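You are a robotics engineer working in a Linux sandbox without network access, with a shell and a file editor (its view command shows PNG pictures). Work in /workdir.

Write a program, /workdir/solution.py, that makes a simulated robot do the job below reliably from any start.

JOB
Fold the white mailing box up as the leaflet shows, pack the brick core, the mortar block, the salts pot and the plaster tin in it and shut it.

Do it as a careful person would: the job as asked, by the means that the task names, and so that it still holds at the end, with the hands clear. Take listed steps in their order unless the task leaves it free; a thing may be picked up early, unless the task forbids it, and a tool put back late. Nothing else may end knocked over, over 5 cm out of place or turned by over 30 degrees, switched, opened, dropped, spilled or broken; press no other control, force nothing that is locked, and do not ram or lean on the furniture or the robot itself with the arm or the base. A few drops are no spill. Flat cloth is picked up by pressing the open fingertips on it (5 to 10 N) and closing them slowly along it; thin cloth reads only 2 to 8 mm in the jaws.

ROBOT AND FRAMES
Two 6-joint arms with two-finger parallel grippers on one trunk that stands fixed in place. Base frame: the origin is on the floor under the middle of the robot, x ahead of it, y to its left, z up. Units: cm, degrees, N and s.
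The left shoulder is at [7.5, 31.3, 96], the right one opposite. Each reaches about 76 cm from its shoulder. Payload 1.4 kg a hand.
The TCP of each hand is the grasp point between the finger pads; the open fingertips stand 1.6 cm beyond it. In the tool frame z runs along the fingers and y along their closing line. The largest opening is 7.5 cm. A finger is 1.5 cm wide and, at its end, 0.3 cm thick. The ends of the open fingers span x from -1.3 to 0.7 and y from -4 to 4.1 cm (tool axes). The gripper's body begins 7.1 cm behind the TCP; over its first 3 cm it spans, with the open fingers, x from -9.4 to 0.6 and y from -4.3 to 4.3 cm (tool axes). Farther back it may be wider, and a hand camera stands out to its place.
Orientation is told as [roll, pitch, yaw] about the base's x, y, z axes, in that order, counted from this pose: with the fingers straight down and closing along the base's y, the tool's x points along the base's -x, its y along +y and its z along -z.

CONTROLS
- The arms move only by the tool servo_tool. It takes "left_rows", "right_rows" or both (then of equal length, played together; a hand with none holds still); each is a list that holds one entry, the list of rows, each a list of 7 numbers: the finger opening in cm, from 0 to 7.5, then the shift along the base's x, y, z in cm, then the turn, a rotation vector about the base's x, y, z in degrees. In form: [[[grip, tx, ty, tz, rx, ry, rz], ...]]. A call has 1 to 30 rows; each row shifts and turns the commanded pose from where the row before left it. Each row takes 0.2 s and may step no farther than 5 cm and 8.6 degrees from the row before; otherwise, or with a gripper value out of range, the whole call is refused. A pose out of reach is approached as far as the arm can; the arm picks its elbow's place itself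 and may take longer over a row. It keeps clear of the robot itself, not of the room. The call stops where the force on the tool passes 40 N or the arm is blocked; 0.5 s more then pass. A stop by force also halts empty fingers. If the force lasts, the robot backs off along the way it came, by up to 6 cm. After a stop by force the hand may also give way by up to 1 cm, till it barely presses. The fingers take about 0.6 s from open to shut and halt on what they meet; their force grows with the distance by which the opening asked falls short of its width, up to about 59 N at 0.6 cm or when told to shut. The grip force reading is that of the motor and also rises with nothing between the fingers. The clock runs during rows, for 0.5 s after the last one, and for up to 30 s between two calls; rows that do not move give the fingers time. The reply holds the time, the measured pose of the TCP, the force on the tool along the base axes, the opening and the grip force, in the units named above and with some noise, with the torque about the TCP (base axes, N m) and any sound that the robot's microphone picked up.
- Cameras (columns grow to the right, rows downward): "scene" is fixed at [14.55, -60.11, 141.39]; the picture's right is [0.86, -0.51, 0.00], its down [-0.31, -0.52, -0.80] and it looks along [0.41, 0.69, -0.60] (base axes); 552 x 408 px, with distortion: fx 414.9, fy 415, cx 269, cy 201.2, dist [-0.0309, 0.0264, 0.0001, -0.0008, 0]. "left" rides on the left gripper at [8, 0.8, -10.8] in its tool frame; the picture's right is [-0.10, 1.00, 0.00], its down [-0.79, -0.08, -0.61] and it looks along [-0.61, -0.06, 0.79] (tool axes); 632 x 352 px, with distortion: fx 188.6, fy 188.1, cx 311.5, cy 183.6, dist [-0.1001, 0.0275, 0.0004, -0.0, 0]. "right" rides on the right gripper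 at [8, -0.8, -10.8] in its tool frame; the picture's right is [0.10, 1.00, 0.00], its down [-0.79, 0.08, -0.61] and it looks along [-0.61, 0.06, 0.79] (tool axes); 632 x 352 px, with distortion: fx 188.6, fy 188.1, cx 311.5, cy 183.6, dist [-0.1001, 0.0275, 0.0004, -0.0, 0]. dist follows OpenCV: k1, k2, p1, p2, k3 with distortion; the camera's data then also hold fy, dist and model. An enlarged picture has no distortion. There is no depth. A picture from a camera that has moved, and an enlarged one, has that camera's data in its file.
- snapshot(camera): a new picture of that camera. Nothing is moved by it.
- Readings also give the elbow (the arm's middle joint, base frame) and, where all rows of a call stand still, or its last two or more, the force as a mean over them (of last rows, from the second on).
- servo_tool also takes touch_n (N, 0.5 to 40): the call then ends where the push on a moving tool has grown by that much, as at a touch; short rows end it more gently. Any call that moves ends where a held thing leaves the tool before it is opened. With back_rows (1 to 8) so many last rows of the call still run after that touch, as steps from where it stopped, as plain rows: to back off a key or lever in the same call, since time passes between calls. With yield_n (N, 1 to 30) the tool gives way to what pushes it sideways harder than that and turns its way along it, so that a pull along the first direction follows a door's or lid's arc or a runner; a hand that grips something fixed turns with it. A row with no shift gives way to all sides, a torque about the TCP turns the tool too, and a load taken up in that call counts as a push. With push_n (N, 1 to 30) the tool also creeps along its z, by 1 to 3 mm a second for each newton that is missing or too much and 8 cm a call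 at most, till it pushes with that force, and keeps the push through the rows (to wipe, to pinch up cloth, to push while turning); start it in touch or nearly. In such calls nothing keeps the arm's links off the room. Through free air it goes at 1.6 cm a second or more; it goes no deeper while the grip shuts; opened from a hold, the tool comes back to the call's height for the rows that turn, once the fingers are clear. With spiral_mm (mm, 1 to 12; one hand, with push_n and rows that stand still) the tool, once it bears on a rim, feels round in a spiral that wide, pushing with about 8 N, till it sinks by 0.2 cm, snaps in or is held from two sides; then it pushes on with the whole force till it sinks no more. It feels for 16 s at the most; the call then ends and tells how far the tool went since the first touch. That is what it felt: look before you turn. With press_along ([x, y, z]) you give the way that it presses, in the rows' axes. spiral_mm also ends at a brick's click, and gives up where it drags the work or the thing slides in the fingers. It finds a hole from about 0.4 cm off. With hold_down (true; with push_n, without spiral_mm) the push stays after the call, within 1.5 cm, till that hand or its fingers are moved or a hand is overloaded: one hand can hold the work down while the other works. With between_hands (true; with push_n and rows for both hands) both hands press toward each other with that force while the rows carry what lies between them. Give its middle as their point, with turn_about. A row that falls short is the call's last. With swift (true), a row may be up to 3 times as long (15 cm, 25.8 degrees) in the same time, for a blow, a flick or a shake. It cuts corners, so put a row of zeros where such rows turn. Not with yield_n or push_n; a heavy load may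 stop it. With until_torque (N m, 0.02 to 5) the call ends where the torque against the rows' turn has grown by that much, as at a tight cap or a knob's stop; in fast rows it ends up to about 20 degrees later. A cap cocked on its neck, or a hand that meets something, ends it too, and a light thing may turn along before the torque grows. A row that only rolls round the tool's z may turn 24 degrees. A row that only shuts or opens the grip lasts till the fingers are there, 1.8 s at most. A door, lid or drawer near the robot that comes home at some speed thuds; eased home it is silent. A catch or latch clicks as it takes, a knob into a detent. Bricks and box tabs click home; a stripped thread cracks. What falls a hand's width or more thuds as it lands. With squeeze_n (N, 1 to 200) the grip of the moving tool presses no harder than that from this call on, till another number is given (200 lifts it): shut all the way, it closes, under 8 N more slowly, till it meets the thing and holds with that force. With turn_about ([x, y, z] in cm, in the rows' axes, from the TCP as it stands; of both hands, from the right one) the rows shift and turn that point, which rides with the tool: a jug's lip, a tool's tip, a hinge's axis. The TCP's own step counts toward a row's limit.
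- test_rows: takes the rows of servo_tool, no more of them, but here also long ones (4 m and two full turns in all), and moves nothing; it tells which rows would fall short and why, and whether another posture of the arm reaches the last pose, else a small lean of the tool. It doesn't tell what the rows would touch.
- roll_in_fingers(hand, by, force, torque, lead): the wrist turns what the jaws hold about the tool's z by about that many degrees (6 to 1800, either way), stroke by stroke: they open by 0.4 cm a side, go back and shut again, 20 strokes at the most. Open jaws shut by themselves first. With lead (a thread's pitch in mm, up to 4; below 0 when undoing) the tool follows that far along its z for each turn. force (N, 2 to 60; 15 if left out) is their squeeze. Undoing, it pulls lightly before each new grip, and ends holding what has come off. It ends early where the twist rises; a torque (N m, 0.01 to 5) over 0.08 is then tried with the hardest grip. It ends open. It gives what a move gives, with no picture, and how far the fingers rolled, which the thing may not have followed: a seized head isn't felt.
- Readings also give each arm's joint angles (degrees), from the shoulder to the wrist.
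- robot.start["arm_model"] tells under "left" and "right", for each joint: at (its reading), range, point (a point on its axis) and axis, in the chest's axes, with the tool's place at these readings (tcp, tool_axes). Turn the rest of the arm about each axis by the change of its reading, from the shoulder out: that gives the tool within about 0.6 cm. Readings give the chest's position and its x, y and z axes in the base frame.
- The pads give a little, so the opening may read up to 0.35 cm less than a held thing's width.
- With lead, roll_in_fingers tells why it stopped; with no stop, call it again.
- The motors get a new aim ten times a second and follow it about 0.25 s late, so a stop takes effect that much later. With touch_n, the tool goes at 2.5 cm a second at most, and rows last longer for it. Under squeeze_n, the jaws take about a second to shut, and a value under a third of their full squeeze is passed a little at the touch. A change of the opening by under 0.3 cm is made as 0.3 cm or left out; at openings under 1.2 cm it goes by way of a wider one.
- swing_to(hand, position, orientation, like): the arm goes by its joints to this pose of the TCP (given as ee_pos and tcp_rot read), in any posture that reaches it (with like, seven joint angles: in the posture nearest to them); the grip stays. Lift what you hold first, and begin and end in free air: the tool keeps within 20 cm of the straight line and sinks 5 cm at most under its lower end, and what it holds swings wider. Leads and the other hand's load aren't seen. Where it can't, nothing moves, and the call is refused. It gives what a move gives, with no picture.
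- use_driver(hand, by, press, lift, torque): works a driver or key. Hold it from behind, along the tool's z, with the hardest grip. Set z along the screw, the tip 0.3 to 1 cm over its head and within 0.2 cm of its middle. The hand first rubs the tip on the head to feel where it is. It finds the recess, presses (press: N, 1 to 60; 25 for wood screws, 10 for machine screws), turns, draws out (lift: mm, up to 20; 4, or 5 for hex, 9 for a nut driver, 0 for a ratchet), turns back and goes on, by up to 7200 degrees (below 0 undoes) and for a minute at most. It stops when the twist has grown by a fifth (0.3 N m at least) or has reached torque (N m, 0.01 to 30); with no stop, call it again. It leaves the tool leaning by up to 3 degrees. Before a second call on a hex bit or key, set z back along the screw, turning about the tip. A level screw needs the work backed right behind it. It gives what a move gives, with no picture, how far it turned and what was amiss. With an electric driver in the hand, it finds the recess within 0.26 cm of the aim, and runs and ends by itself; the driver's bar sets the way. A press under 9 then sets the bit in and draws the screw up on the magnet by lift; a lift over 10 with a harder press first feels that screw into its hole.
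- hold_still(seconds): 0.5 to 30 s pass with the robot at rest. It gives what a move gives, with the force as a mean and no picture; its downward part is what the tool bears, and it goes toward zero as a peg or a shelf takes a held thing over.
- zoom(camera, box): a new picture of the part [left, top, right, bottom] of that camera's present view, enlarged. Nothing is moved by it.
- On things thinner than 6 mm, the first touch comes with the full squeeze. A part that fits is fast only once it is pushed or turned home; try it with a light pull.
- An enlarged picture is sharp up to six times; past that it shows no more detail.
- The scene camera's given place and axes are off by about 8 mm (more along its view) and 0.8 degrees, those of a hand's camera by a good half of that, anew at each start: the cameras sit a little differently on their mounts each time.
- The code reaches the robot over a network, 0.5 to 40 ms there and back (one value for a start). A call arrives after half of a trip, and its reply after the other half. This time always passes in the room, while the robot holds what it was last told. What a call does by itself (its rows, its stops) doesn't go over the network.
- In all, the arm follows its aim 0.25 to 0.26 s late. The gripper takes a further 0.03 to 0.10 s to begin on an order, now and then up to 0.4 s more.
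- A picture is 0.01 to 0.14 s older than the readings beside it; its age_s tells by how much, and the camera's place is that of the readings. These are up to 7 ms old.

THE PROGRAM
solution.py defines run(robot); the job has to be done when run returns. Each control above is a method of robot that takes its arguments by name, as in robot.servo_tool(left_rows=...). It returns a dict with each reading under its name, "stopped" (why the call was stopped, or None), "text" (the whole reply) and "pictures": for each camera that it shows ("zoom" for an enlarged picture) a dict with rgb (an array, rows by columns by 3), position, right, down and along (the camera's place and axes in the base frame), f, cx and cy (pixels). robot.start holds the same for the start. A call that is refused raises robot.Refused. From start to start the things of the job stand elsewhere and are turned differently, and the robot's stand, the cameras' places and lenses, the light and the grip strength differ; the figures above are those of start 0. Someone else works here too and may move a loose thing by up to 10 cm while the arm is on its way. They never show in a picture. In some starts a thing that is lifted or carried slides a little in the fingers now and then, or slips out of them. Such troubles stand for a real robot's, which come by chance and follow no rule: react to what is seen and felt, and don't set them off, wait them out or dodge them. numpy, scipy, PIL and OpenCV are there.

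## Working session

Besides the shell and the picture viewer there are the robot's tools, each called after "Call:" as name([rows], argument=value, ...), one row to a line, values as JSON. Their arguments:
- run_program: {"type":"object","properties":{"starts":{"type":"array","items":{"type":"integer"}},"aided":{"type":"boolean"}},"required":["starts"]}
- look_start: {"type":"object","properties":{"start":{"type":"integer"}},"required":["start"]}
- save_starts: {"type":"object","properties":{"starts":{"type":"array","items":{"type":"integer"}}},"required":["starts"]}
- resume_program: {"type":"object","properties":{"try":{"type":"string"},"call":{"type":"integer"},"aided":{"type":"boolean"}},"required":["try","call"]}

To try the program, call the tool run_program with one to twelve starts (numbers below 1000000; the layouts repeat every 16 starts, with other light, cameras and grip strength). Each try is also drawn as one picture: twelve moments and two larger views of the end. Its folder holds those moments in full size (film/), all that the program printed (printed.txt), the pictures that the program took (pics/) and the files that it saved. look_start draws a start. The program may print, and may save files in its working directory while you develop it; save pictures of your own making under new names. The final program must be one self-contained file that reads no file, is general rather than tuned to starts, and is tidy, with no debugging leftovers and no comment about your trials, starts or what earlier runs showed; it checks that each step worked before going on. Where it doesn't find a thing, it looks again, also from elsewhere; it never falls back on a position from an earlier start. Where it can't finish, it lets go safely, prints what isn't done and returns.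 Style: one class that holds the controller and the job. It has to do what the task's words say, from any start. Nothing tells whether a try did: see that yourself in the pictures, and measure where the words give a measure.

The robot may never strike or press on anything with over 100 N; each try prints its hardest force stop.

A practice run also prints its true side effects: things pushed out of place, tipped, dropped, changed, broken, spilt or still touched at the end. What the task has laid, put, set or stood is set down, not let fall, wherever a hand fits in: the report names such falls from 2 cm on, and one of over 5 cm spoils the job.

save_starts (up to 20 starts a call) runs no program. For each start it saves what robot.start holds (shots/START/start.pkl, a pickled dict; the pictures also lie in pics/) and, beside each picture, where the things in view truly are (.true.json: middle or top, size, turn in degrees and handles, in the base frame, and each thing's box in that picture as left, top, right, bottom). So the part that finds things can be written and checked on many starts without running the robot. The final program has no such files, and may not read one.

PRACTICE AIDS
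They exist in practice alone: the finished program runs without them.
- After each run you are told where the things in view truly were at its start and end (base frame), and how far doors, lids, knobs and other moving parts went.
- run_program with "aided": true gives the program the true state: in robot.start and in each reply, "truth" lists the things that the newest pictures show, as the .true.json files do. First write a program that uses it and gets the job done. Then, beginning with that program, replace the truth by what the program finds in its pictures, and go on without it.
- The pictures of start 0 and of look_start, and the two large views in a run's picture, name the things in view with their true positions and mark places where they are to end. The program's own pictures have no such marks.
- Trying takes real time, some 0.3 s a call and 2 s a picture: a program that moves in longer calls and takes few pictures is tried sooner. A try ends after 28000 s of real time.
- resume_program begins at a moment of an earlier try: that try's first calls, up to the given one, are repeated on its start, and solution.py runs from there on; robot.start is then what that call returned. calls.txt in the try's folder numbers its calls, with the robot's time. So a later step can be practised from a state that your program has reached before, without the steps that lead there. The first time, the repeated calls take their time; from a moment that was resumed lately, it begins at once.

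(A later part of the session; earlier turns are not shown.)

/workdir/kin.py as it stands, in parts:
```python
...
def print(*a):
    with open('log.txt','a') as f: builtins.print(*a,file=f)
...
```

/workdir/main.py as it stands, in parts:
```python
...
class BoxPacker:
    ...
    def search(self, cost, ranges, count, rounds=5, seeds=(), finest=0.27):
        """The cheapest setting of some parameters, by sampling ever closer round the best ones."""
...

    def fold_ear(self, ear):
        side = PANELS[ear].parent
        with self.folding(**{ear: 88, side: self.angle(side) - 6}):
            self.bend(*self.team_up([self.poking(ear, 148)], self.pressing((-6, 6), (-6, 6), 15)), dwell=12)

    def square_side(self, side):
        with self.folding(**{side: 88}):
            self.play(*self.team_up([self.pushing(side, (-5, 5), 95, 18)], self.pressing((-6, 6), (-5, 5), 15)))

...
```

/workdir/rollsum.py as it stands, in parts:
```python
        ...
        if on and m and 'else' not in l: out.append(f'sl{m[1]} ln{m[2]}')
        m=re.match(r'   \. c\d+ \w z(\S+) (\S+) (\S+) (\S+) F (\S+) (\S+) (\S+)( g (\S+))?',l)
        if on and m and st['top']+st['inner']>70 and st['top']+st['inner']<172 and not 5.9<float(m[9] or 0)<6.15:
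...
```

```bash
cd /workdir; cat summ.sh; cat hist.py; sed -n 225,254p src/c_see.py; ls runs | tail -14; ls runs/069_start84 | head -50
```

```text
#!/bin/bash
# summ.sh runs... : brief log
for r in "$@"; do echo "#### $r"; grep -v '^   \.' runs/$r/log.txt | sed -E 's/ [lr]\{[^}]*\}//g; s/ c[0-9]+ (plan|else|then|seen|sample|gap|rock) / \1 /; s/^== ([0-9]+) (.*) call ([0-9]+) t=.*/[\1 \2 c\3]/; s/seen [0-9]+-[0-9]+ all [0-9]+-[0-9]+/=>/; s/raise_|fold_|_front//' | tr '\n' ';' | sed -E "s,stopped in row [0-9]+ ,,g; s,\(the readings[^;]*;,,g; s,the commanded pose is now the measured one,,g; s,\];,],g; s, ;,;,g" | tr -s ' '; echo; done
"""hist.py pattern keyword : true angles at each step start"""
import sys,re,glob
for r in sorted(glob.glob('runs/'+sys.argv[1])):
    st={}; out=[]
    for l in open(r+'/log.txt'):
        if '|' in l:
            for k,v in re.findall(r'(\S+)=(-?\d+)\b',l.split('|')[-1]): st[k]=v
        m=re.search(r'(?:try |^== \d+ )(\w+)',l)
        if m and re.search(sys.argv[2],m[1]): out.append(m[1][-5:]+' '+'/'.join(st.get(k,'0') for k in (sys.argv[3:] or ['s+','s-','fe+','fe-'])))
    print(r[5:],' | '.join(out))
        plan = grid(np.linspace(-1, 1, 9), np.linspace(-1, 1, 9))
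        plan = plan[np.abs(plan).max(1) == 1]
        depths = np.array([-3, -1, -0.4, 0.4, 1, 3])
        points = plan * (LEAFLET[1], top / 2) + times(depths[:, None], np.trunc(plan))
        points = times(points[..., 0], Y) + times(points[..., 1] + top / 2, slope) + TABLE * UP
        views = [(picture, self.whiteness(picture), points.reshape(-1, 3), -np.sign(depths).repeat(len(plan)))]
        score, shift, heading = self.match(views, TABLE * UP, [(self.box[0] + 15, self.box[0] + 42), (-25, 25), (-25, 25)], 600)
        self.note("leaflet", score)
        if score < 40:
            return False
        self.leaflet = turn(UP, heading), shift + TABLE * UP
        return True

    def find_sample(self, picture, name, middle=(48, 0), reach=(30, 56)):
        """Find a sample near a point by the colour of its top and the contrast at its rims. Tells whether it was found."""
        (width, height), around = SIZES[name], np.arange(7.5, 360, 15)
        facing = np.round(around / 90) * 90 if name in SQUARE else around
        eye, view = self.camera_pose(picture)

        def colour(points):
            return sample_all(picture["colour"], project(picture, eye, view, points))

        def cost(a, span=0.2):
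            top, heading = vec(a["x"], a["y"], TABLE + height), a["heading"][:, None]
            normal = vec(cos(heading + facing), sin(heading + facing), 0)
            spokes = times(width / 2 / cos(around - facing), vec(cos(heading + around), sin(heading + around), 0))
            rims = top[:, None] + spokes - times(np.array([0, height])[:, None, None], UP)
            probe = times(np.maximum(span, 1.2 * length(top - eye) / picture["f"])[:, None], normal)
            step = np.tanh(np.nan_to_num(length((colour(rims + probe) - colour(rims - probe)) / (0.4, 0.2, 0.15))))
            near = dot(normal, rims[1] - eye) < 0
068_start80
068_start87
069_start81
069_start82
069_start83
069_start84
069_start85
069_start86
069_start88
069_start89
069_start90
069_start91
069_start92
069_start93
calls.txt
film
film.png
log.txt
looks.pkl
pics
printed.txt
rec.pkl
solution.py
state1.pkl
state10.pkl
state11.pkl
state12.pkl
state13.pkl
state14.pkl
state15.pkl
state16.pkl
state17.pkl
state18.pkl
state19.pkl
state2.pkl
state20.pkl
state3.pkl
state4.pkl
state5.pkl
state6.pkl
state7.pkl
state8.pkl
state9.pkl
```

```bash
cd /workdir; for s in 81 82 83 84 88 89 90 91 92 93; do echo "--- $s"; grep '^==' runs/069_start$s/log.txt | sed -e 's/ call / c/' -e 's/ cpu=.*//' -e 's/^== //' -e 's/ t=.*//' | tr '\n' ';' | sed -e 's/raise_//g' -e 's/fold_ear //g' -e 's/square_side/SQ/g'; echo; done
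```

```text
--- 81
0 survey c0;1 side side- c31;2 side side+ c93;3 side side+ AGAIN2 c115;4 side side+ AGAIN3 c140;5 side side+ AGAIN4 c162;6 side side+ AGAIN5 c185;7 front ear+ c252;8 back ear+ c298;9 back ear+ AGAIN2 c321;10 front ear- c359;11 back ear- c417;12 SQ side- c469;13 SQ side+ c488;14 front front c508;15 roll_front inner c563;16 back back c607;17 fold_wing wing+ c649;18 fold_wing wing- c681;19 fold_flap flap c708;20 pack brick core c735;21 pack mortar block c758;22 pack salts pot c781;23 pack plaster tin c799;24 shut lid c816;25 shut lid AGAIN2 c879;26 fold_flap flap AGAIN2 c902;27 fold_flap flap AGAIN3 c930;28 fold_flap flap AGAIN4 c960;29 shut lid AGAIN3 c1003;30 shut lid AGAIN4 c1080;31 shut lid AGAIN5 c1101;32 shut lid AGAIN6 c1122;33 shut lid AGAIN7 c1130;34 shut lid AGAIN8 c1153;35 shut lid AGAIN9 c1173;36 shut lid AGAIN10 c1194;37 shut lid AGAIN11 c1235;38 end c1237;
--- 82
0 survey c0;1 side side+ c32;2 side side- c93;3 side side- AGAIN2 c118;4 side side- AGAIN3 c139;5 front ear+ c195;6 back ear+ c243;7 front ear- c272;8 back ear- c303;9 SQ side- c358;10 front front c376;11 roll_front inner c431;12 back back c471;13 fold_wing wing+ c492;14 fold_wing wing- c542;15 fold_flap flap c586;16 pack brick core c611;17 pack mortar block c630;18 pack salts pot c649;19 pack plaster tin c667;20 shut lid c683;21 end c746;
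--- 83
0 survey c0;1 side side- c31;2 side side- AGAIN2 c55;3 side side+ c113;4 side side+ AGAIN2 c137;5 front ear+ c221;6 back ear+ c257;7 front ear- c314;8 back ear- c343;9 SQ side- c375;10 SQ side+ c393;11 front front c414;12 roll_front inner c472;13 roll_front inner AGAIN2 c534;14 back back c549;15 fold_wing wing+ c574;16 fold_wing wing- c626;17 fold_flap flap c672;18 pack brick core c699;19 pack mortar block c722;20 pack mortar block AGAIN2 c729;21 pack mortar block AGAIN3 c745;22 pack mortar block AGAIN4 c761;23 pack mortar block AGAIN5 c777;24 pack mortar block AGAIN6 c793;25 pack mortar block AGAIN7 c809;26 pack mortar block AGAIN8 c825;27 pack mortar block AGAIN9 c841;28 pack mortar block AGAIN10 c857;29 pack mortar block AGAIN11 c873;30 end c875;
--- 84
0 survey c0;1 side side- c36;2 side side+ c99;3 side side+ AGAIN2 c124;4 side side+ AGAIN3 c147;5 front ear+ c213;6 back ear+ c242;7 front ear- c271;8 back ear- c321;9 SQ side- c359;10 front front c380;11 roll_front inner c433;12 roll_front inner AGAIN2 c488;13 roll_front inner AGAIN3 c528;14 roll_front inner AGAIN4 c568;15 roll_front inner AGAIN5 c606;16 roll_front inner AGAIN6 c651;17 roll_front inner AGAIN7 c691;18 roll_front inner AGAIN8 c736;19 roll_front inner AGAIN9 c778;20 roll_front inner AGAIN10 c819;21 end c869;
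--- 88
0 survey c0;1 side side+ c38;2 side side+ AGAIN2 c62;3 side side+ AGAIN3 c89;4 side side- c154;5 front ear+ c235;6 back ear+ c264;7 front ear- c318;8 back ear- c363;9 SQ side- c424;10 front front c443;11 roll_front inner c500;12 roll_front inner AGAIN2 c534;13 roll_front inner AGAIN3 c582;14 roll_front inner AGAIN4 c621;15 roll_front inner AGAIN5 c660;16 end c715;
--- 89
0 survey c0;1 side side+ c31;2 side side+ AGAIN2 c52;3 side side- c117;4 side side- AGAIN2 c155;5 front ear+ c216;6 back ear+ c266;7 front ear- c295;8 back ear- c324;9 SQ side- c377;10 SQ side+ c396;11 front front c416;12 roll_front inner c477;13 roll_front inner AGAIN2 c490;14 roll_front inner AGAIN3 c540;15 back back c580;16 fold_wing wing+ c601;17 fold_wing wing- c631;18 fold_flap flap c663;19 pack brick core c686;20 pack mortar block c703;21 pack salts pot c720;22 pack plaster tin c738;23 shut lid c756;24 shut lid AGAIN2 c807;25 shut lid AGAIN3 c868;26 shut lid AGAIN4 c948;27 shut lid AGAIN5 c1013;28 end c1081;
--- 90
0 survey c0;1 side side+ c34;2 side side+ AGAIN2 c56;3 side side+ AGAIN3 c69;4 side side+ AGAIN4 c91;5 side side+ AGAIN5 c104;6 side side+ AGAIN6 c159;7 side side+ AGAIN7 c181;8 side side+ AGAIN8 c215;9 side side- c253;10 front ear+ c336;11 back ear+ c369;12 front ear- c394;13 back ear- c450;14 back ear- AGAIN2 c492;15 SQ side+ c525;16 SQ side- c544;17 front front c563;18 roll_front inner c636;19 roll_front inner AGAIN2 c684;20 roll_front inner AGAIN3 c757;21 back back c788;22 fold_wing wing+ c832;23 fold_wing wing- c880;24 fold_flap flap c912;25 pack brick core c944;26 pack mortar block c966;27 pack salts pot c985;28 pack plaster tin c1008;29 shut lid c1046;30 end c1110;
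--- 91
0 survey c0;1 side side- c31;2 side side+ c90;3 side side+ AGAIN2 c108;4 front ear+ c183;5 back ear+ c210;6 front ear- c258;7 back ear- c302;8 SQ side- c351;9 SQ side+ c371;10 front front c392;11 roll_front inner c451;12 roll_front inner AGAIN2 c498;13 roll_front inner AGAIN3 c540;14 end c588;
--- 92
0 survey c0;1 side side- c31;2 side side+ c89;3 front ear+ c153;4 back ear+ c200;5 front ear- c237;6 back ear- c283;7 SQ side- c350;8 SQ side+ c370;9 front front c391;10 roll_front inner c449;11 roll_front inner AGAIN2 c512;12 back back c526;13 fold_wing wing+ c548;14 fold_wing wing- c596;15 fold_flap flap c642;16 pack brick core c666;17 pack mortar block c684;18 pack salts pot c704;19 pack plaster tin c722;20 shut lid c740;21 end c797;
--- 93
0 survey c0;1 side side- c35;2 side side+ c98;3 front ear+ c157;4 back ear+ c195;5 front ear- c235;6 back ear- c282;7 SQ side- c313;8 SQ side+ c333;9 front front c354;10 roll_front inner c409;11 roll_front inner AGAIN2 c471;12 back back c484;13 fold_wing wing+ c509;14 fold_wing wing- c561;15 fold_flap flap c606;16 pack brick core c633;17 pack mortar block c656;18 pack salts pot c678;19 pack plaster tin c700;20 shut lid c718;21 end c773;
```

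```bash
cd /workdir; python3 hist.py '069_*' 'roll|raise_back' s+ s- fe+ fe- front top inner | cut -c1-330; echo; awk '/^== 11 roll/,/^== 12 /' runs/069_start84/log.txt | cut -c1-170
```

```text
069_start81 front 92/92/88/94/51/1/1 | _back 92/92/90/91/90/81/98
069_start82 front 87/89/87/89/51/1/1 | _back 89/89/90/89/90/80/99
069_start83 front 92/89/90/89/56/2/2 | front 92/89/90/89/90/79/101 | _back 92/89/90/89/90/90/89
069_start84 front 84/83/89/87/52/2/2 | front 88/85/89/87/53/39/68 | front 88/85/89/87/53/39/71 | front 88/85/89/87/53/39/71 | front 90/85/89/87/53/39/71 | front 90/85/89/87/53/39/71 | front 90/85/89/87/53/39/71 | front 90/85/89/87/53/39/72 | front 90/85/89/87/53/39/72 | front 90/85/89/87/53/39/72
069_start85 
069_start86 
069_start88 front 84/84/92/89/53/1/2 | front 84/84/100/101/91/40/69 | front 87/84/89/89/53/40/69 | front 89/84/89/89/53/40/70 | front 89/84/89/89/53/40/72
069_start89 front 85/92/88/91/52/1/2 | front 85/92/88/91/52/1/2 | front 88/92/90/91/90/77/103 | _back 88/92/90/91/90/79/101
069_start90 front 85/92/89/94/51/1/2 | front 79/92/81/94/59/33/1 | front 88/92/90/91/90/77/103 | _back 88/92/90/91/90/79/101
069_start91 front 92/90/94/91/57/3/2 | front 92/87/90/90/52/42/66 | front 92/89/90/90/52/42/66
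069_start92 front 92/92/88/92/52/1/2 | front 92/92/90/90/90/76/102 | _back 92/92/90/90/90/92/86
069_start93 front 84/88/83/88/51/1/2 | front 89/88/90/91/89/75/102 | _back 89/88/90/91/89/90/89

== 11 roll_front inner call 433 t=785 cpu=118
 c433 plan 3.6 r{place:-1.2 slant:-24 flip:-0.67 lean:17} l{u:-2 v:4.2 heading:39 lean:8.3 effort:0.97}
   . c436 l z0.1 -0.0 -0.2 0.1 F 0.4 -0.4 -11.1 g 5.96 | 
   . c437 l z-0.1 0.0 -0.4 0.2 F 0.5 -0.3 -18.5 g 5.96 | 
   . c447 r z6.9 -0.1 -0.0 0.1 F -0.2 0.4 0.9 g 7.36 | front=55
   . c448 r z8.1 -0.2 0.2 -0.3 F -0.5 0.4 1.6 g 7.36 | front=72
   . c449 r z8.3 -0.2 -0.6 -0.2 F 0.4 3.8 -0.2 g 7.36 | front=92 inner=10 fe-=106 fe+=105 top=12
   . c450 r z7.6 -0.3 -0.6 -0.1 F 1.9 4.6 -2.7 g 7.36 | inner=13 fe-=110 fe+=109 top=26
   . c451 r z6.5 -0.3 -0.5 -0.0 F 1.1 3.5 -1.6 g 7.36 | top=45
   . c452 r z5.6 -0.2 -0.3 0.1 F 1.8 2.3 -3.6 g 7.36 | top=59
   . c453 r z5.2 -0.2 -0.2 0.3 F 2.1 2.0 -5.5 g 7.36 | fe-=108 top=65
   . c454 r z4.9 -0.1 -0.2 1.0 F 3.7 2.3 -10.7 g 7.36 | inner=15
   . c455 r z4.7 -0.1 -0.2 0.8 F 3.3 2.1 -13.1 g 7.36 | inner=25 top=61
   . c456 r z4.4 -0.0 -0.2 0.7 F 2.8 1.9 -15.1 g 7.4 | inner=30
   . c457 r z4.2 0.0 -0.1 1.4 F 3.8 2.4 -19.3 g 7.4 | inner=35 top=58
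   . c458 r z4.0 0.1 -0.1 1.3 F 3.6 2.6 -23.7 g 7.4 | inner=40 s-=85 fe+=107 top=55
   . c459 r z3.8 0.1 -0.1 1.2 F 3.0 2.4 -24.7 g 7.4 | inner=43
   . c460 r z3.8 0.0 -0.2 1.6 F 5.1 5.1 -31.5 g 5.52 | inner=51 fe-=106 s+=86 top=51
   . c461 r z3.8 0.0 -0.3 1.6 F 4.9 5.0 -30.4 g 5.48 | fe+=105
   . c462 r z3.8 -0.0 -0.3 1.6 F 4.8 4.9 -30.3 g 5.48 | inner=54
   . c463 r z0.8 -0.5 0.0 -0.8 F -0.8 -1.3 -12.1 g 5.0 | front=88 inner=76 fe-=89 s-=87 fe+=89 top=67
   . c464 r z0.8 -0.4 -0.1 -0.8 F -0.6 -1.6 -13.3 g 5.0 | 
   . c465 r z0.9 -0.5 -0.1 -0.9 F -0.2 -1.8 -8.7 g 5.0 | 
   . c466 r z0.4 -0.7 -0.0 -0.7 F 0.9 -1.2 -6.3 g 4.24 | inner=82
   . c467 r z0.5 -0.8 -0.0 -0.8 F 1.6 -1.3 -3.6 g 4.24 | 
   . c468 r z0.7 -0.7 0.1 -0.7 F 2.0 -1.5 -0.7 g 4.24 | inner=80 top=65
   . c469 r z0.7 -0.2 0.0 -0.5 F 1.9 -1.4 0.1 g 3.08 | inner=93 top=63
   . c470 r z0.7 -0.2 0.0 -0.5 F 1.7 -1.5 1.0 g 3.08 | 
   . c471 r z0.7 -0.2 0.0 -0.5 F 2.1 -1.4 0.7 g 3.08 | 
   . c472 r z0.4 0.1 0.0 -0.4 F -1.0 -1.9 -3.4 | front=90 inner=112 s+=88 top=68
 c473 gap 0.84 30
   . c476 r z0.4 0.1 0.1 -0.3 F -0.8 -0.2 -7.2 | 
 c476 rock 0 0.84 30
   . c477 r z0.4 0.0 1.6 -0.3 F -0.1 -3.1 -5.2 | at=42.7,-1.8,17/0
 c477 rock 12 1.1 19
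   . c478 r z0.7 0.2 1.7 -0.2 F 0.4 -2.4 -3.5 | at=42.8,-1.7,17/0
 c478 rock 24 2 18
   . c479 r z0.5 -0.2 0.4 -0.4 F -0.6 -0.6 -1.0 | inner=114 top=66 at=42.7,-2.6,17/0
   . c481 l z0.1 -0.0 -0.1 0.1 F 0.3 -0.4 -10.7 g 5.96 | 
   . c482 l z-0.1 0.1 -0.2 0.2 F 0.3 -0.3 -18.2 g 5.96 | 
   . c483 r z0.7 -0.3 0.5 -0.4 F -0.4 -1.1 1.8 g 1.48 | inner=111 top=63
   . c484 r | front=53 inner=68 fe-=87 s-=85 top=39 at=42.7,-2.7,17/0
 c488 seen 19-4 all 451-38 inner=70 
== 12 roll_front inner AGAIN2 call 488 t=869 cpu=127
```

```bash
cd /workdir; cat > rollseq.py <<'EOF'
"""rollseq.py pattern [step] [n]: condensed course of a step"""
import sys,re,glob
step=sys.argv[2] if len(sys.argv)>2 else 'roll_front'; N=int(sys.argv[3]) if len(sys.argv)>3 else 1
keys=sys.argv[4:] or ['front','top','inner','fe+','fe-']
for r in sorted(glob.glob('runs/'+sys.argv[1])):
    st={}; on=False; n=0; out=[]; last=None
    for l in open(r+'/log.txt'):
        if l.startswith('=='):
            on=step in l and n<N; n+=on
            if on: out.append('\n  *')
        if '|' in l:
            for k,v in re.findall(r'(\S+)=(-?\d+)\b',l.split('|')[-1]): st[k]=v
        if not on: continue
        if 'plan' in l: out.append(re.sub(r'.*plan \S+ (\S+{[^}]*}).*',r'\1',l.strip()))
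        elif 'click' in l: out.append('CLICK')
        elif 'rock' in l or 'gap' in l: out.append(' '.join(l.split()[1:4]))
        elif 'setback' in l: out.append('SETBACK')
        m=re.search(r' F (\S+) (\S+) (\S+)',l)
        cur='/'.join(st.get(k,'0') for k in keys)
        if m and cur!=last: out.append(f'{cur}({-float(m[3]):.0f})'); last=cur
    if out: print(r[5:],' '.join(out))
EOF
python3 rollseq.py '069_start8[12389]' roll_front 1; python3 rollseq.py '069_start9*' roll_front 1;  python3 rollseq.py '068_start80' roll_front 1
```

```text
069_start81 
  * r{place:2.2 slant:-6 flip:-0.57 lean:15} 51/1/1/88/94(11) 58/1/1/88/94(-0) 73/1/1/88/94(1) 90/7/6/90/94(1) 90/14/11/90/94(2) 90/18/13/90/94(1) 90/39/13/90/94(2) 90/52/13/90/94(3) 90/63/13/90/94(4) 90/67/13/90/94(6) 90/70/28/90/94(7) 90/86/38/90/94(5) 90/86/36/90/94(2) 90/86/34/90/94(0) 86/88/32/90/91(1) 86/90/36/90/91(3) 88/97/41/90/91(4) 88/97/49/90/91(3) 88/97/58/90/91(2) CLICK 90/81/100/90/91(5) gap 0.84 56 90/81/98/90/91(-1)
069_start82 
  * r{place:2.9 slant:-1.5 flip:-0.3 lean:26} 51/1/1/87/89(12) 54/1/1/87/89(1) 70/1/1/87/89(0) 90/13/10/90/89(3) 90/29/13/90/89(4) 90/47/13/90/89(4) 90/61/13/90/89(5) 90/71/13/90/89(5) 90/91/13/90/89(4) 90/97/13/90/89(5) 90/97/20/90/89(7) 90/97/34/90/89(7) 90/97/51/90/89(3) 90/97/59/90/89(-1) 90/70/110/90/89(5) gap 0.85 36 rock 0 0.85 CLICK 90/80/101/90/89(9) rock 12 1.2
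069_start83 
  * r{place:-5 slant:-22 flip:-0.51 lean:28} 51/2/2/90/89(11) 58/2/2/90/89(-1) 72/2/2/90/89(-1) 90/16/12/90/89(1) 90/36/12/90/89(1) 90/51/12/90/89(1) 90/63/12/90/89(3) 90/69/12/90/89(4) 90/73/30/90/89(3) 88/97/30/90/89(2) 88/97/28/90/89(-1) 88/97/25/90/89(1) 88/97/31/90/89(4) 88/97/49/90/89(2) 88/97/61/90/89(1) 90/73/107/90/89(3) gap 0.84 54 rock 0 0.9 90/77/103/90/89(4) rock 12 1.2 rock 24 2.1 90/79/103/90/89(1) 90/79/101/90/89(11)
069_start88 
  * r{place:2.2 slant:-4 flip:-0.98 lean:16} 53/1/2/92/89(12) 56/1/2/92/89(0) 72/1/2/92/89(-1) 91/6/4/92/92(1) 91/14/11/105/105(2) 91/32/13/105/105(3) 91/49/13/105/105(4) 91/64/13/105/105(4) 91/59/31/105/105(9) 91/57/35/105/105(11) 91/53/43/103/103(12) 91/45/58/103/101(15) 91/40/69/100/101(17) SETBACK
069_start89 
  * r{place:-2.3 slant:-2.1 flip:-0.27 lean:19} 52/1/2/88/91(20) SETBACK
069_start90 
  * l{place:5 slant:30 flip:0.75 lean:11} 51/1/2/89/94(11) 68/1/2/89/94(-1) 82/3/2/89/94(-2) 91/10/8/92/94(-3) 91/12/10/92/96(-4) 91/14/12/96/102(-4) 80/14/1/91/97(-2) 82/14/1/89/94(-1) 76/14/1/89/94(-1) 59/14/1/89/94(1) 70/14/1/89/94(-0) 73/14/1/89/94(-1) 68/20/3/89/94(2) 66/20/3/89/94(4) 64/23/5/89/94(5) 49/36/12/89/94(5) 49/38/12/89/94(5) 47/38/12/89/94(5) 35/52/12/89/94(4) 39/54/12/89/94(4) 59/57/10/81/94(13) 59/33/1/81/94(-2) SETBACK
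069_start91 
  * r{place:-0.46 slant:-8.5 flip:-0.47 lean:18} 51/1/2/94/91(10) 60/1/2/94/91(-1) 75/1/2/94/91(-2) 91/14/11/94/94(1) 91/32/13/94/94(0) 91/45/13/94/94(3) 91/54/13/94/94(4) 91/60/13/94/94(4) 91/68/13/94/92(4) 87/75/17/94/90(4) 87/79/31/94/90(5) 87/79/42/94/90(5) 87/76/58/94/90(6) 87/76/64/94/90(4) 87/76/74/92/90(1) 87/74/71/92/90(-1) 87/74/84/92/90(-1) 90/69/111/90/90(4) gap 0.87 32 rock 0 0.87 rock 5 0.91 90/71/111/90/90(8) rock 10 1.1 90/68/106/90/90(-2)
069_start92 
  * r{place:2.4 slant:-3.8 flip:-0.33 lean:15} 52/1/2/88/92(14) 56/1/2/88/92(1) 72/1/2/88/92(-0) 90/6/5/90/92(-0) 90/17/13/90/92(1) 90/36/13/90/92(1) 90/52/13/90/92(2) 90/62/13/90/92(4) 90/68/13/90/92(5) 90/72/28/90/92(6) 90/97/26/90/92(4) 90/97/32/90/92(5) 90/97/30/90/92(3) 90/97/27/90/92(2) 90/99/37/90/90(5) 90/99/45/90/90(5) 90/97/60/90/90(3) 90/70/110/90/90(3) gap 0.86 36 rock 0 0.86 90/74/106/90/90(7) rock 12 1.2 rock 24 1.9 90/76/106/90/90(13) 90/76/102/90/90(-2)
069_start93 
  * r{place:0.66 slant:-29 flip:-0.84 lean:12} 51/1/2/83/88(10) 55/1/2/83/88(1) 72/1/2/86/88(0) 91/12/10/91/92(2) 91/12/10/91/96(2) 91/14/10/93/98(1) 91/32/12/95/104(1) 91/48/12/97/107(2) 91/60/12/99/107(3) 91/71/12/99/101(5) 91/83/16/97/95(6) 91/98/20/92/93(5) 91/98/28/92/93(6) 91/98/33/92/93(6) 91/98/47/90/91(4) 91/98/59/90/91(3) 89/90/67/90/91(3) 89/71/109/90/91(6) gap 0.87 26 rock 0 0.87 89/75/106/90/91(5) rock 12 1.2 rock 24 2.1 89/75/104/90/91(10)
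068_start80 
  * r{place:-0.74 slant:1.7 flip:-0.52 lean:13} 53/1/1/87/90(11) 58/1/1/87/90(-0) 72/1/1/87/90(-0) 95/11/9/109/120(1) 99/15/12/134/132(3) 101/28/12/142/139(4) 101/46/12/132/129(6) 99/48/12/129/129(7) 99/50/12/129/129(10) 99/52/12/129/129(11) 99/52/12/131/132(12) 99/54/14/133/132(17) 99/54/14/133/134(18) 99/54/14/135/134(19) 99/56/14/135/136(20) 99/56/14/137/136(21) 56/31/1/87/90(0) SETBACK
```

```bash
cd /workdir; awk '/^== 13 roll/,/^== 14 /' runs/069_start83/log.txt | cut -c1-150; awk '/^== 11 roll/,/^== 12 /' runs/069_start92/log.txt | cut -c1-150; awk '/^== 14 roll/,/^== 15 /' runs/069_start89/log.txt | cut -c1-150 | tail -22; awk '/^== 11 roll/,/^== 12 /' runs/069_start81/log.txt | cut -c1-150 | tail -8; ls runs | head -80 | tr '\n' ' '
```

```text
== 13 roll_front inner AGAIN2 call 534 t=926 cpu=165
 c534 plan 0.2 r{place:-0.61 slant:-8.1 flip:-0.67}
   . c539 r z3.7 -0.1 0.0 -0.2 F 0.2 0.1 0.1 g 1.57 | 
   . c544 r z3.9 0.1 0.0 0.1 F -0.1 -0.0 -0.1 | at=43.6,1.3,8/0
   ## c545 heard: click, click
   . c545 r z3.4 0.5 1.4 -0.1 F 1.2 -1.0 -6.5 | inner=89 top=92 at=43.8,2.7,8/0
   . c546 r | top=90 at=43.8,2.3,8/0
 c549 seen 380-26 all 380-26 
== 14 raise_back back call 549 t=944 cpu=167
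== 11 roll_front inner AGAIN2 call 512 t=897 cpu=158
 c512 plan 0.2 r{place:-0.53 slant:-8.9 flip:-1}
   . c517 r z3.6 -0.3 0.2 -0.2 F -0.1 -0.3 1.7 g 1.6 | 
   . c521 r z3.8 0.1 0.0 -0.1 F -0.3 -0.0 0.9 | inner=104 at=44.4,-3.6,5/0
   ## c522 heard: click, click
   . c522 r z3.7 0.4 1.1 0.2 F 1.2 -1.1 -5.7 | inner=86 top=94 at=44.7,-2.4,4/0
   . c523 r | top=92 at=44.7,-2.6,4/0
 c526 seen 582-82 all 582-82 
== 12 raise_back back call 526 t=914 cpu=160
   . c559 r z3.4 -0.2 -0.3 -0.5 F -0.3 -0.4 2.0 g 4.87 | 
   . c560 r z3.7 -0.0 0.0 -0.3 F -0.2 -0.6 2.2 g 4.87 | 
   . c561 r z2.9 0.0 -0.7 -0.7 F -0.6 -0.7 1.8 g 4.87 | 
   . c562 r z3.1 -0.2 -0.4 -0.6 F -0.3 -0.5 2.6 g 4.87 | 
   . c563 r z3.4 0.0 -0.1 -0.3 F -0.3 -0.5 2.8 g 4.87 | 
   . c564 r z3.1 0.2 -0.2 0.2 F -0.0 -0.1 0.7 g 4.87 | 
   . c565 r z1.5 -0.3 -0.3 -0.6 F -0.4 -0.4 1.4 g 4.55 | 
   . c566 r z1.5 -0.4 -0.2 -0.6 F -0.0 -0.5 2.7 g 4.55 | 
   . c567 r z1.8 0.1 -0.2 -0.3 F -0.1 -0.4 2.9 g 4.55 | 
   . c568 r z1.4 0.4 -0.2 0.1 F -0.2 -0.1 1.1 g 3.95 | 
   . c569 r z0.8 -0.0 -0.3 -0.1 F -0.3 0.1 0.5 g 2.97 | 
   . c570 r z0.4 -0.2 -0.2 -0.2 F -0.3 -1.3 -3.7 | 
 c571 gap 0.84 56
   . c574 r z0.4 -0.1 -0.1 -0.1 F -0.3 0.4 -7.1 | 
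 c574 rock 0 0.91 18
   ## c575 heard: click, click
   . c575 r z0.4 -0.1 0.5 -0.1 F 0.2 -1.7 -6.1 | at=45.7,-12.3,17/0
 c575 rock 12 1.2 18
   . c576 r z1.4 -0.1 0.4 0.5 F 0.3 -0.9 -0.7 g 1.5 | back=3 at=45.8,-12.3,18/3
   . c577 r | back=0 at=45.8,-12.2,18/0
 c580 seen 572-17 all 572-17 
== 15 raise_back back call 580 t=1066 cpu=251
002_start8 003_start8 004_start8 005_start8 006_start24 006_start40 006_start8 007_start24 007_start40 007_start8 008_start24 008_start40 008_start8 009_start24 009_start40 009_start8 010_start24 010_start40 010_start8 011_start24 011_start8 012_start24 012_start8 013_start24 013_start8 014_start24 014_start8 015_start12 015_start4 015_start7 016_start12 016_start4 017_start12 018_start12 019_start12 020_start12 021_start12 022_start12 023_start12 024_start12 025_start12 026_start12 027_start12 028_start12 029_start12 030_start12 031_start12 032_start12 033_start12 034_start12 035_start12 036_start12 037_start12 038_start12 039_start12 040_start12 041_start12 042_start12 043_start12 044_start12 045_start12 046_start12 047_start12 048_start12 049_start12 050_start12 051_start12 052_start12 053_start12 054_start12 055_start12 056_start12 057_start12 058_start12 059_start12 060_start0 060_start13 060_start18 060_start19 060_start21 
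```

```bash
cd /workdir; python3 rollseq.py '069_start8[129]' 'shut' 3 back lid flap w+ w- | cut -c1-900; python3 rollseq.py '069_start9[023]' 'shut' 1 back lid flap w+ w-
```

```text
069_start81 
  * l{place:-0.3 slant:2.9 flip:0.62 lean:45} 24/1/67/91/92(1) 24/4/67/91/92(2) 24/7/67/91/92(0) 90/11/67/91/92(0) 90/22/67/91/92(2) 90/37/67/91/92(2) 90/41/67/91/92(2) 90/59/67/91/92(-2) 90/54/67/91/92(-3) 90/58/67/91/92(4) 90/58/72/91/92(3) 90/58/75/91/92(2) 90/58/78/91/92(1) 90/58/89/91/92(-0) 90/58/107/91/92(0) 90/56/121/91/92(0) 90/56/114/91/92(4) 90/56/111/91/92(6) 90/61/107/91/92(14) 88/68/102/91/92(16) 88/68/82/91/92(19) 86/78/10/91/92(17) SETBACK 
  * l{place:-0.37 slant:2.6 flip:0.096 lean:35} 54/50/-6/91/90(-0) 62/60/-6/91/90(6) 64/58/-6/89/90(10) 66/58/-6/89/90(18) 56/53/-6/89/90(0) SETBACK 
  * l{place:-4 slant:27 flip:-0.57 lean:40} r{u:-1.1 v:-10 heading:81 flip:0.71} 40/45/66/89/90(-1) 43/45/66/89/90(-0) 65/57/66/89/90(4) 67/57/66/89/90(14) 69/57/66/89/90(13) 90/81/62/89/90(3) 90/84/52/89/90(4) 90/84/46/89/90(12) 90/84/44/89/90(15) 90/84/41/89/90(15) 86/72/59/89/90(0) 74/55/59/89/90(1) SETBACK
069_start82 
  * l{place:0.067 slant:3.6 flip:0.37 lean:47} 32/0/66/90/91(0) 32/2/66/90/91(-0) 32/4/66/90/91(0) 32/6/66/90/91(-0) 90/11/66/90/91(1) 90/24/66/90/91(1) 90/42/66/90/91(3) 90/45/66/90/91(3) 90/65/66/90/91(2) 90/63/66/90/91(1) 90/63/69/90/91(2) 90/63/84/90/91(1) 90/60/102/90/91(0) 90/60/116/90/91(0) 88/68/113/90/91(6) 88/80/100/90/91(7) 88/95/85/90/91(4)
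069_start89 
  * l{place:0.0071 slant:2.6 flip:0.15 lean:48} 28/1/66/90/87(-0) 28/4/66/90/87(0) 28/6/66/90/87(-0) 90/12/66/90/87(0) 90/27/66/90/87(1) 90/39/66/90/87(5) 90/39/66/90/85(-0) 90/33/66/90/85(4) 90/36/66/90/85(5) 90/38/66/90/85(7) 90/38/80/90/85(12) 90/38/82/90/85(15) 90/38/79/90/85(17) 90/38/67/90/85(18) 71/25/67/90/83(1) SETBACK 
  * l{place:-2.1 slant:20 flip:0.68 lean:35} 67/23/67/90/83(0) 90/30/67/90/83(-0) 90/32/67/90/83(-1) 90/34/67/90/83(1) 90/39/67/90/83(3) 90/36/67/90/83(0) 88/26/67/90/83(0) 90/26/67/90/83(3) 90/24/67/90/83(4) 82/22/67/90/83(0) 85/22/67/90/83(-2) 73/22/67/90/83(2) 75/22/67/90/83(-4) 56/22/67/90/83(-1) 69/20/67/90/83(-5) 71/20/67/90/83(-4) 60/20/67/90/83(-1) 64/20/67/90/83(-3) 68/20/67/90/83(-2) 
  * l{place:-2.7 slant:30 flip:1 lean:45} r{u:-2.8 v:-10 heading:91 flip:0.78} 46/20/64/90/83(-2) 46/27/64/90/83(1) 86/27/64/90/83(3) 90/29/64/90/83(1) 90/39/64/90/83(4) 90/39/64/90/81(6) 90/39/68/90/81(9) 90/39/70/90/81(11) 90/37/80/90/81(12) 90/37/83/90/81(12) 90/37/92/90/81(15) 90/39/92/90/81(16) 90/39/100/90/81(15) 90/39/96/90/81(14) 90/39/80/90/81(14) 90/39/84/90/81(-0) 77/26/67/90/81(1) SETBACK
069_start90 
  * r{place:-2.2 slant:-1.8 flip:-0.91 lean:43} 29/0/66/91/90(-1) 29/2/66/91/90(6) 29/4/66/91/90(5) 29/6/66/91/90(1) 90/10/66/91/90(2) 90/16/66/91/90(1) 90/28/66/91/90(3) 90/30/66/91/90(4) 90/44/66/91/90(4) 90/61/66/91/90(1) 90/58/60/91/90(-2) 90/58/76/91/90(-0) 90/58/87/91/90(-1) 90/58/101/91/90(-0) 90/58/119/91/90(0) 90/56/119/91/90(-1) 88/67/107/91/90(0) 88/69/107/91/90(1) 88/78/107/91/90(-1) 88/86/92/91/90(-1) 88/94/86/91/90(0)
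069_start92 
  * l{place:0.26 slant:5.3 flip:1 lean:43} 33/0/66/91/93(-1) 33/2/66/91/93(-0) 33/4/66/91/93(0) 33/6/66/91/93(-2) 90/13/66/91/93(1) 90/28/66/91/93(1) 90/44/66/91/93(3) 90/47/66/91/93(4) 90/65/66/91/93(3) 90/62/66/91/93(3) 90/62/64/91/93(2) 90/62/74/91/93(2) 90/62/99/91/93(1) 90/62/112/91/93(1) 90/62/116/91/93(4) 86/80/103/91/93(9) 89/94/86/91/93(7)
069_start93 
  * l{place:0.2 slant:2.6 flip:0.55 lean:48} 30/0/67/89/91(-1) 30/4/67/89/91(-1) 30/6/67/89/91(-2) 90/12/67/89/91(-0) 90/27/67/89/91(-0) 90/43/67/89/91(2) 90/46/67/89/91(2) 90/63/67/89/91(0) 90/63/77/89/91(0) 90/63/97/89/91(-1) 90/63/115/89/91(-1) 90/70/112/89/91(4) 88/87/91/89/91(3) 88/89/91/89/91(1) 88/91/88/89/91(-0) 88/93/88/89/91(2)
```

```bash
cd /workdir; awk '/^== 24 shut/,/^== 25 /' runs/069_start81/log.txt | cut -c1-130 | tail -42; python3 rollseq.py '069_start*' 'fold_wing' 2 back w+ w- | sed -E 's/\([-0-9]+\)//g' | cut -c1-260
```

```text
   . c845 l z9.1 -0.2 0.2 -0.5 F 0.5 0.7 -2.5 | lid=41
   . c846 l z7.8 -0.2 0.2 -0.7 F 0.2 3.0 2.0 | lid=59
   . c847 l z8.4 -0.2 0.3 -0.2 F 0.3 1.6 2.6 | lid=54
   . c848 l z8.4 -0.1 0.3 -0.2 F 0.4 1.1 2.7 | 
   . c849 l z6.1 -0.8 -0.1 -0.5 F 0.8 -0.2 -3.5 g 6.19 | lid=58 at=48.4,-12.2,19/0
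   . c850 r z12.0 -0.2 -0.2 -0.2 F -0.4 0.4 0.0 | at=48.5,-12.2,19/0
   . c855 l z6.1 -0.8 -0.1 -0.5 F 0.7 -0.0 -3.3 g 6.19 | flap=72
   . c855 r z11.2 -0.1 -0.4 0.2 F 0.6 1.4 -1.3 | 
   . c856 l z6.2 -0.7 0.0 -0.5 F 1.4 -0.1 -1.9 g 6.19 | flap=75
   . c856 r z11.0 -0.1 -0.3 -0.0 F 0.1 1.4 -1.2 | 
   . c857 l z6.6 -0.2 -0.3 -0.2 F 1.1 0.9 -0.8 g 6.19 | flap=78
   . c857 r z11.0 -0.0 -0.1 0.0 F -0.0 1.0 -0.6 | 
   . c858 l z6.6 -0.2 -0.3 -0.2 F 1.0 1.0 0.1 g 6.19 | flap=89
   . c858 r z10.8 -0.0 -0.1 0.4 F 0.9 2.8 -1.6 | 
   . c859 l z6.9 -0.1 -0.2 -0.1 F 0.9 -0.0 -0.0 g 6.19 | flap=107
   . c859 r z10.5 -0.2 0.3 0.2 F 0.6 3.3 -2.0 | 
   . c860 l z6.8 -0.2 -0.3 0.0 F 1.0 -0.7 -0.5 g 6.19 | lid=56 flap=121
   . c860 r z9.3 -0.2 0.3 -0.4 F -0.2 2.8 -1.1 | 
   . c861 l z6.7 -0.1 -0.2 0.7 F 1.2 -2.5 -4.0 g 6.51 | flap=114
   . c861 r z8.5 -0.2 0.5 -0.2 F 0.9 2.3 -0.0 | 
   . c862 l z6.6 -0.1 -0.4 0.8 F 1.5 -3.0 -6.3 g 6.51 | flap=111
   . c862 r z8.4 -0.2 0.3 -0.3 F 1.1 2.4 0.2 | 
   . c863 l z6.4 -0.1 -0.5 0.8 F 1.6 -2.7 -8.9 g 6.51 | 
   . c863 r z8.4 -0.2 0.2 -0.4 F 1.4 2.3 1.1 | 
   . c864 l z5.9 -0.1 -0.7 1.1 F 2.0 -4.0 -14.3 g 6.54 | lid=61 flap=107
   . c864 r z7.3 -0.2 0.3 0.2 F 1.9 2.3 1.8 | 
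   . c865 l z5.4 -0.1 -0.6 0.8 F 2.1 -3.4 -16.2 g 6.58 | back=88 lid=68 flap=102
   . c865 r z6.4 -0.2 -0.1 -0.6 F 1.1 2.4 1.9 | 
   . c866 l z5.3 -0.1 -0.6 0.8 F 2.1 -2.9 -16.9 g 6.58 | 
   . c866 r z6.4 -0.2 -0.1 -0.6 F 1.1 2.6 3.4 | 
   . c867 l z5.3 -0.2 -0.6 0.9 F 2.2 -3.7 -19.4 g 6.54 | flap=82
   . c867 r z6.9 -0.2 -0.9 -0.3 F 2.7 3.9 2.4 | 
   . c868 l z5.3 -0.2 -0.7 1.0 F 2.2 -3.5 -19.0 g 6.54 | 
   . c868 r z6.9 -0.2 -0.9 -0.3 F 2.7 4.9 2.8 | 
   . c869 l z5.3 -0.2 -0.7 1.0 F 2.2 -3.4 -19.1 g 6.54 | 
   . c869 r z6.9 -0.3 -0.9 -0.3 F 3.1 5.7 3.1 | 
   . c870 l z4.7 -0.1 -0.3 0.7 F 1.6 -1.9 -16.8 g 6.54 | back=86 be-=90 lid=78 flap=10 at=48.6,-11.9,20/0
   . c870 r z9.4 0.1 -0.8 0.9 F 2.6 4.1 2.7 | 
   ## c871 stopped stopped in row 2 (left hand): the force on the tool passed its limit at 40 N (the readings are from after the s
 c876 setback stopped in row 2 (left hand): the force on the tool passed its limit at 40 N (the readings are from after the stop);
 c879 seen 64-24 all 222-35 lid=59 flap=82 w+=92 WRONG flap=82/-6 
== 25 shut lid AGAIN2 call 879 t=1462 cpu=302
069_start81 
  * l{u:13 v:24 heading:-98 flip:-0.45} 29/0/0 29/22/0 46/22/0 48/48/0 48/75/0 48/102/0 48/129/0 48/152/0 32/94/0 32/91/0 
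  * l{u:-13 v:24 heading:-81 flip:0.4} 32/91/23 32/91/48 30/91/74 28/91/102 28/91/128 28/91/153 28/91/94 28/91/92
069_start82 
  * l{u:13 v:23 heading:-90 flip:-1} r{u:-1.1 v:-10 heading:82 flip:1} 31/0/0 35/21/0 35/47/0 35/74/0 35/102/0 35/128/0 35/151/0 
  * l{u:-13 v:24 heading:-70 flip:0.81} r{u:-1.1 v:-10 heading:82 flip:0.54} 33/90/0 33/90/23 37/90/23 37/90/49 37/90/76 37/90/102 37/90/128 37/90/153
069_start83 
  * l{u:13 v:24 heading:-93 flip:-1} r{u:-0.97 v:-10 heading:81 flip:0.91} 30/0/0 30/22/0 50/22/0 50/47/0 50/75/0 50/101/0 50/128/0 50/150/0 
  * l{u:-13 v:24 heading:-59 flip:0.67} r{u:-0.94 v:-10 heading:80 flip:1} 31/90/0 34/90/21 32/90/48 32/90/76 32/90/103 32/90/130 32/90/154 32/90/94
069_start89 
  * l{u:13 v:24 heading:-98 flip:-0.79} 30/0/0 30/23/0 30/47/0 30/74/0 30/101/0 30/127/0 30/151/0 
  * l{u:-13 v:24 heading:-105 flip:0.97} 32/90/0 32/90/25 37/90/25 37/90/50 37/90/76 37/90/103 37/90/128 37/90/145
069_start90 
  * r{u:13 v:23 heading:-79 flip:-0.56} l{u:0.66 v:-10 heading:103 flip:-1} 30/0/0 32/23/0 34/23/0 34/47/0 34/75/0 32/102/0 32/128/0 32/152/0 32/91/0 
  * r{u:-13 v:24 heading:-81 flip:0.91} 34/91/22 36/91/22 34/91/46 34/91/74 34/91/101 34/91/128 34/91/151 34/91/94 32/91/90
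069_start92 
  * l{u:13 v:24 heading:-90 flip:-0.29} r{u:-0.97 v:-10 heading:81 flip:0.59} 30/0/0 30/24/0 51/24/0 51/48/0 51/76/0 51/102/0 51/129/0 51/152/0 
  * l{u:-14 v:24 heading:-64 flip:0.44} r{u:-0.95 v:-10 heading:81 flip:0.12} 33/91/0 31/91/0 29/91/24 51/91/24 51/91/50 51/91/76 51/91/102 51/91/128 51/91/153
069_start93 
  * l{u:13 v:24 heading:-100 flip:-0.38} r{u:-0.77 v:-10 heading:79 flip:0.83} 31/0/0 29/20/0 50/20/0 50/45/0 50/72/0 50/100/0 48/126/0 48/149/0 
  * l{u:-14 v:24 heading:-71 flip:0.37} r{u:-0.73 v:-10 heading:78 flip:0.66} 32/89/0 32/89/23 50/89/23 50/89/50 50/89/77 50/89/103 50/89/130 50/89/153 34/89/95
```

```bash
cd /workdir; cat sec.py | head -40; python3 sec.py 069_start81 u -14 20 -1 20 860 863 865 867; grep -n "" runs/069_start81/calls.txt | sed -n 862,864p | cut -c1-200; ls runs/069_start81/film
```

```text
"""sec.py run view(u|v|z) a0 a1 b0 b1 calls... : wireframe sections from rec.pkl -> /tmp/sec.png"""
import sys,pickle,numpy as np,cv2
import main as M
run,view=sys.argv[1:3]; a0,a1,b0,b1=map(float,sys.argv[3:7]); calls=[]
for c in sys.argv[7:]:
    if '-' in c: x,y,*st=map(int,c.split('-')); calls+=list(range(x,y+1,*st))
    else: calls.append(int(c))
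recs={}
with open(f'runs/{run}/rec.pkl','rb') as f:
    try:
        while 1: r=pickle.load(f); recs[r['call']]=r
    except EOFError: pass
calls=[c for c in calls if c in recs]
cols=min(len(calls),4 if len(calls)!=6 else 3); S=min(1200/cols/(a1-a0),30)
def finger(gap,j):
    prof=[(1.6,-.65,.3),(0,-2.1,.5),(-2,-3.9,1),(-4,-6.2,1.8),(-6,-9.6,2.5)]
    rings=[np.array([(.65,j*gap/2,z),(h,j*gap/2,z),(h,j*(gap/2+t),z),(.65,j*(gap/2+t),z)]) for z,h,t in prof]
    return [np.vstack([r,r[:1]]) for r in rings[:1]+rings[-1:]]+[np.array([r[i] for r in rings]) for i in range(4)]
tiles=[]
for c in calls:
    r=recs[c]; box=r['box']; R0=M.turn(M.UP,box[5]); o=box[:3]
    im=np.full((int((b1-b0)*S),int((a1-a0)*S),3),255,np.uint8)
    def px(P):
        L=(np.asarray(P)-o)@R0; A,B={'u':(L[...,1],L[...,2]),'v':(L[...,0],L[...,2]),'z':(L[...,1],L[...,0])}[view]
        return np.int32(np.stack([(A-a0)*S,(b1-B)*S],-1)*16)
    for g in range(-40,40):
        col=(205,)*3 if g%5==0 else (238,)*3
        cv2.line(im,(int((g-a0)*S),0),(int((g-a0)*S),2000),col); cv2.line(im,(0,int((b1-g)*S)),(2000,int((b1-g)*S)),col)
    F=M.box_frames(box)
    for k in M.CARD:
        n=M.NAMES[k]; P=np.array([(*p,0) for p in M.PANELS[n].outline])@F[0][k].T+F[1][k]
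        col=(0,150,0) if 'ear' in n else (190,120,0) if 'wing' in n else (150,150,150) if 'side' in n else (0,0,0)
        cv2.polylines(im,[px(P)],True,col,1,cv2.LINE_AA,4)
    for h,(p,R,gap,Fo,wp,wR,wg) in r['hands'].items():
        for j in(1,-1):
            for L in finger(gap,j): cv2.polylines(im,[px(L@R.T+p)],False,(0,0,220) if h=='right' else (220,0,0),1,cv2.LINE_AA,4)
            cv2.circle(im,tuple(map(int,px(wp+wR@(0,j*wg/2,1.6)))),40,(200,0,200),-1,cv2.LINE_AA,4)
        t=p+1.6*R[:,2]; cv2.line(im,tuple(map(int,px(t))),tuple(map(int,px(t+Fo*.25))),(0,160,255),2,cv2.LINE_AA,4)
    cv2.putText(im,str(c),(3,14),0,.5,(0,0,0)); im[:,-1]=0; im[-1]=0
    tiles.append(im)
862:862 1447.7 s servo_tool
863:863 1448.4 s servo_tool
864:864 1449.8 s servo_tool
00_0s.png
01_38s.png
02_79s.png
03_159s.png
04_250s.png
05_409s.png
06_757s.png
07_952s.png
08_1135s.png
09_1400s.png
10_1749s.png
11_2085s.png
```

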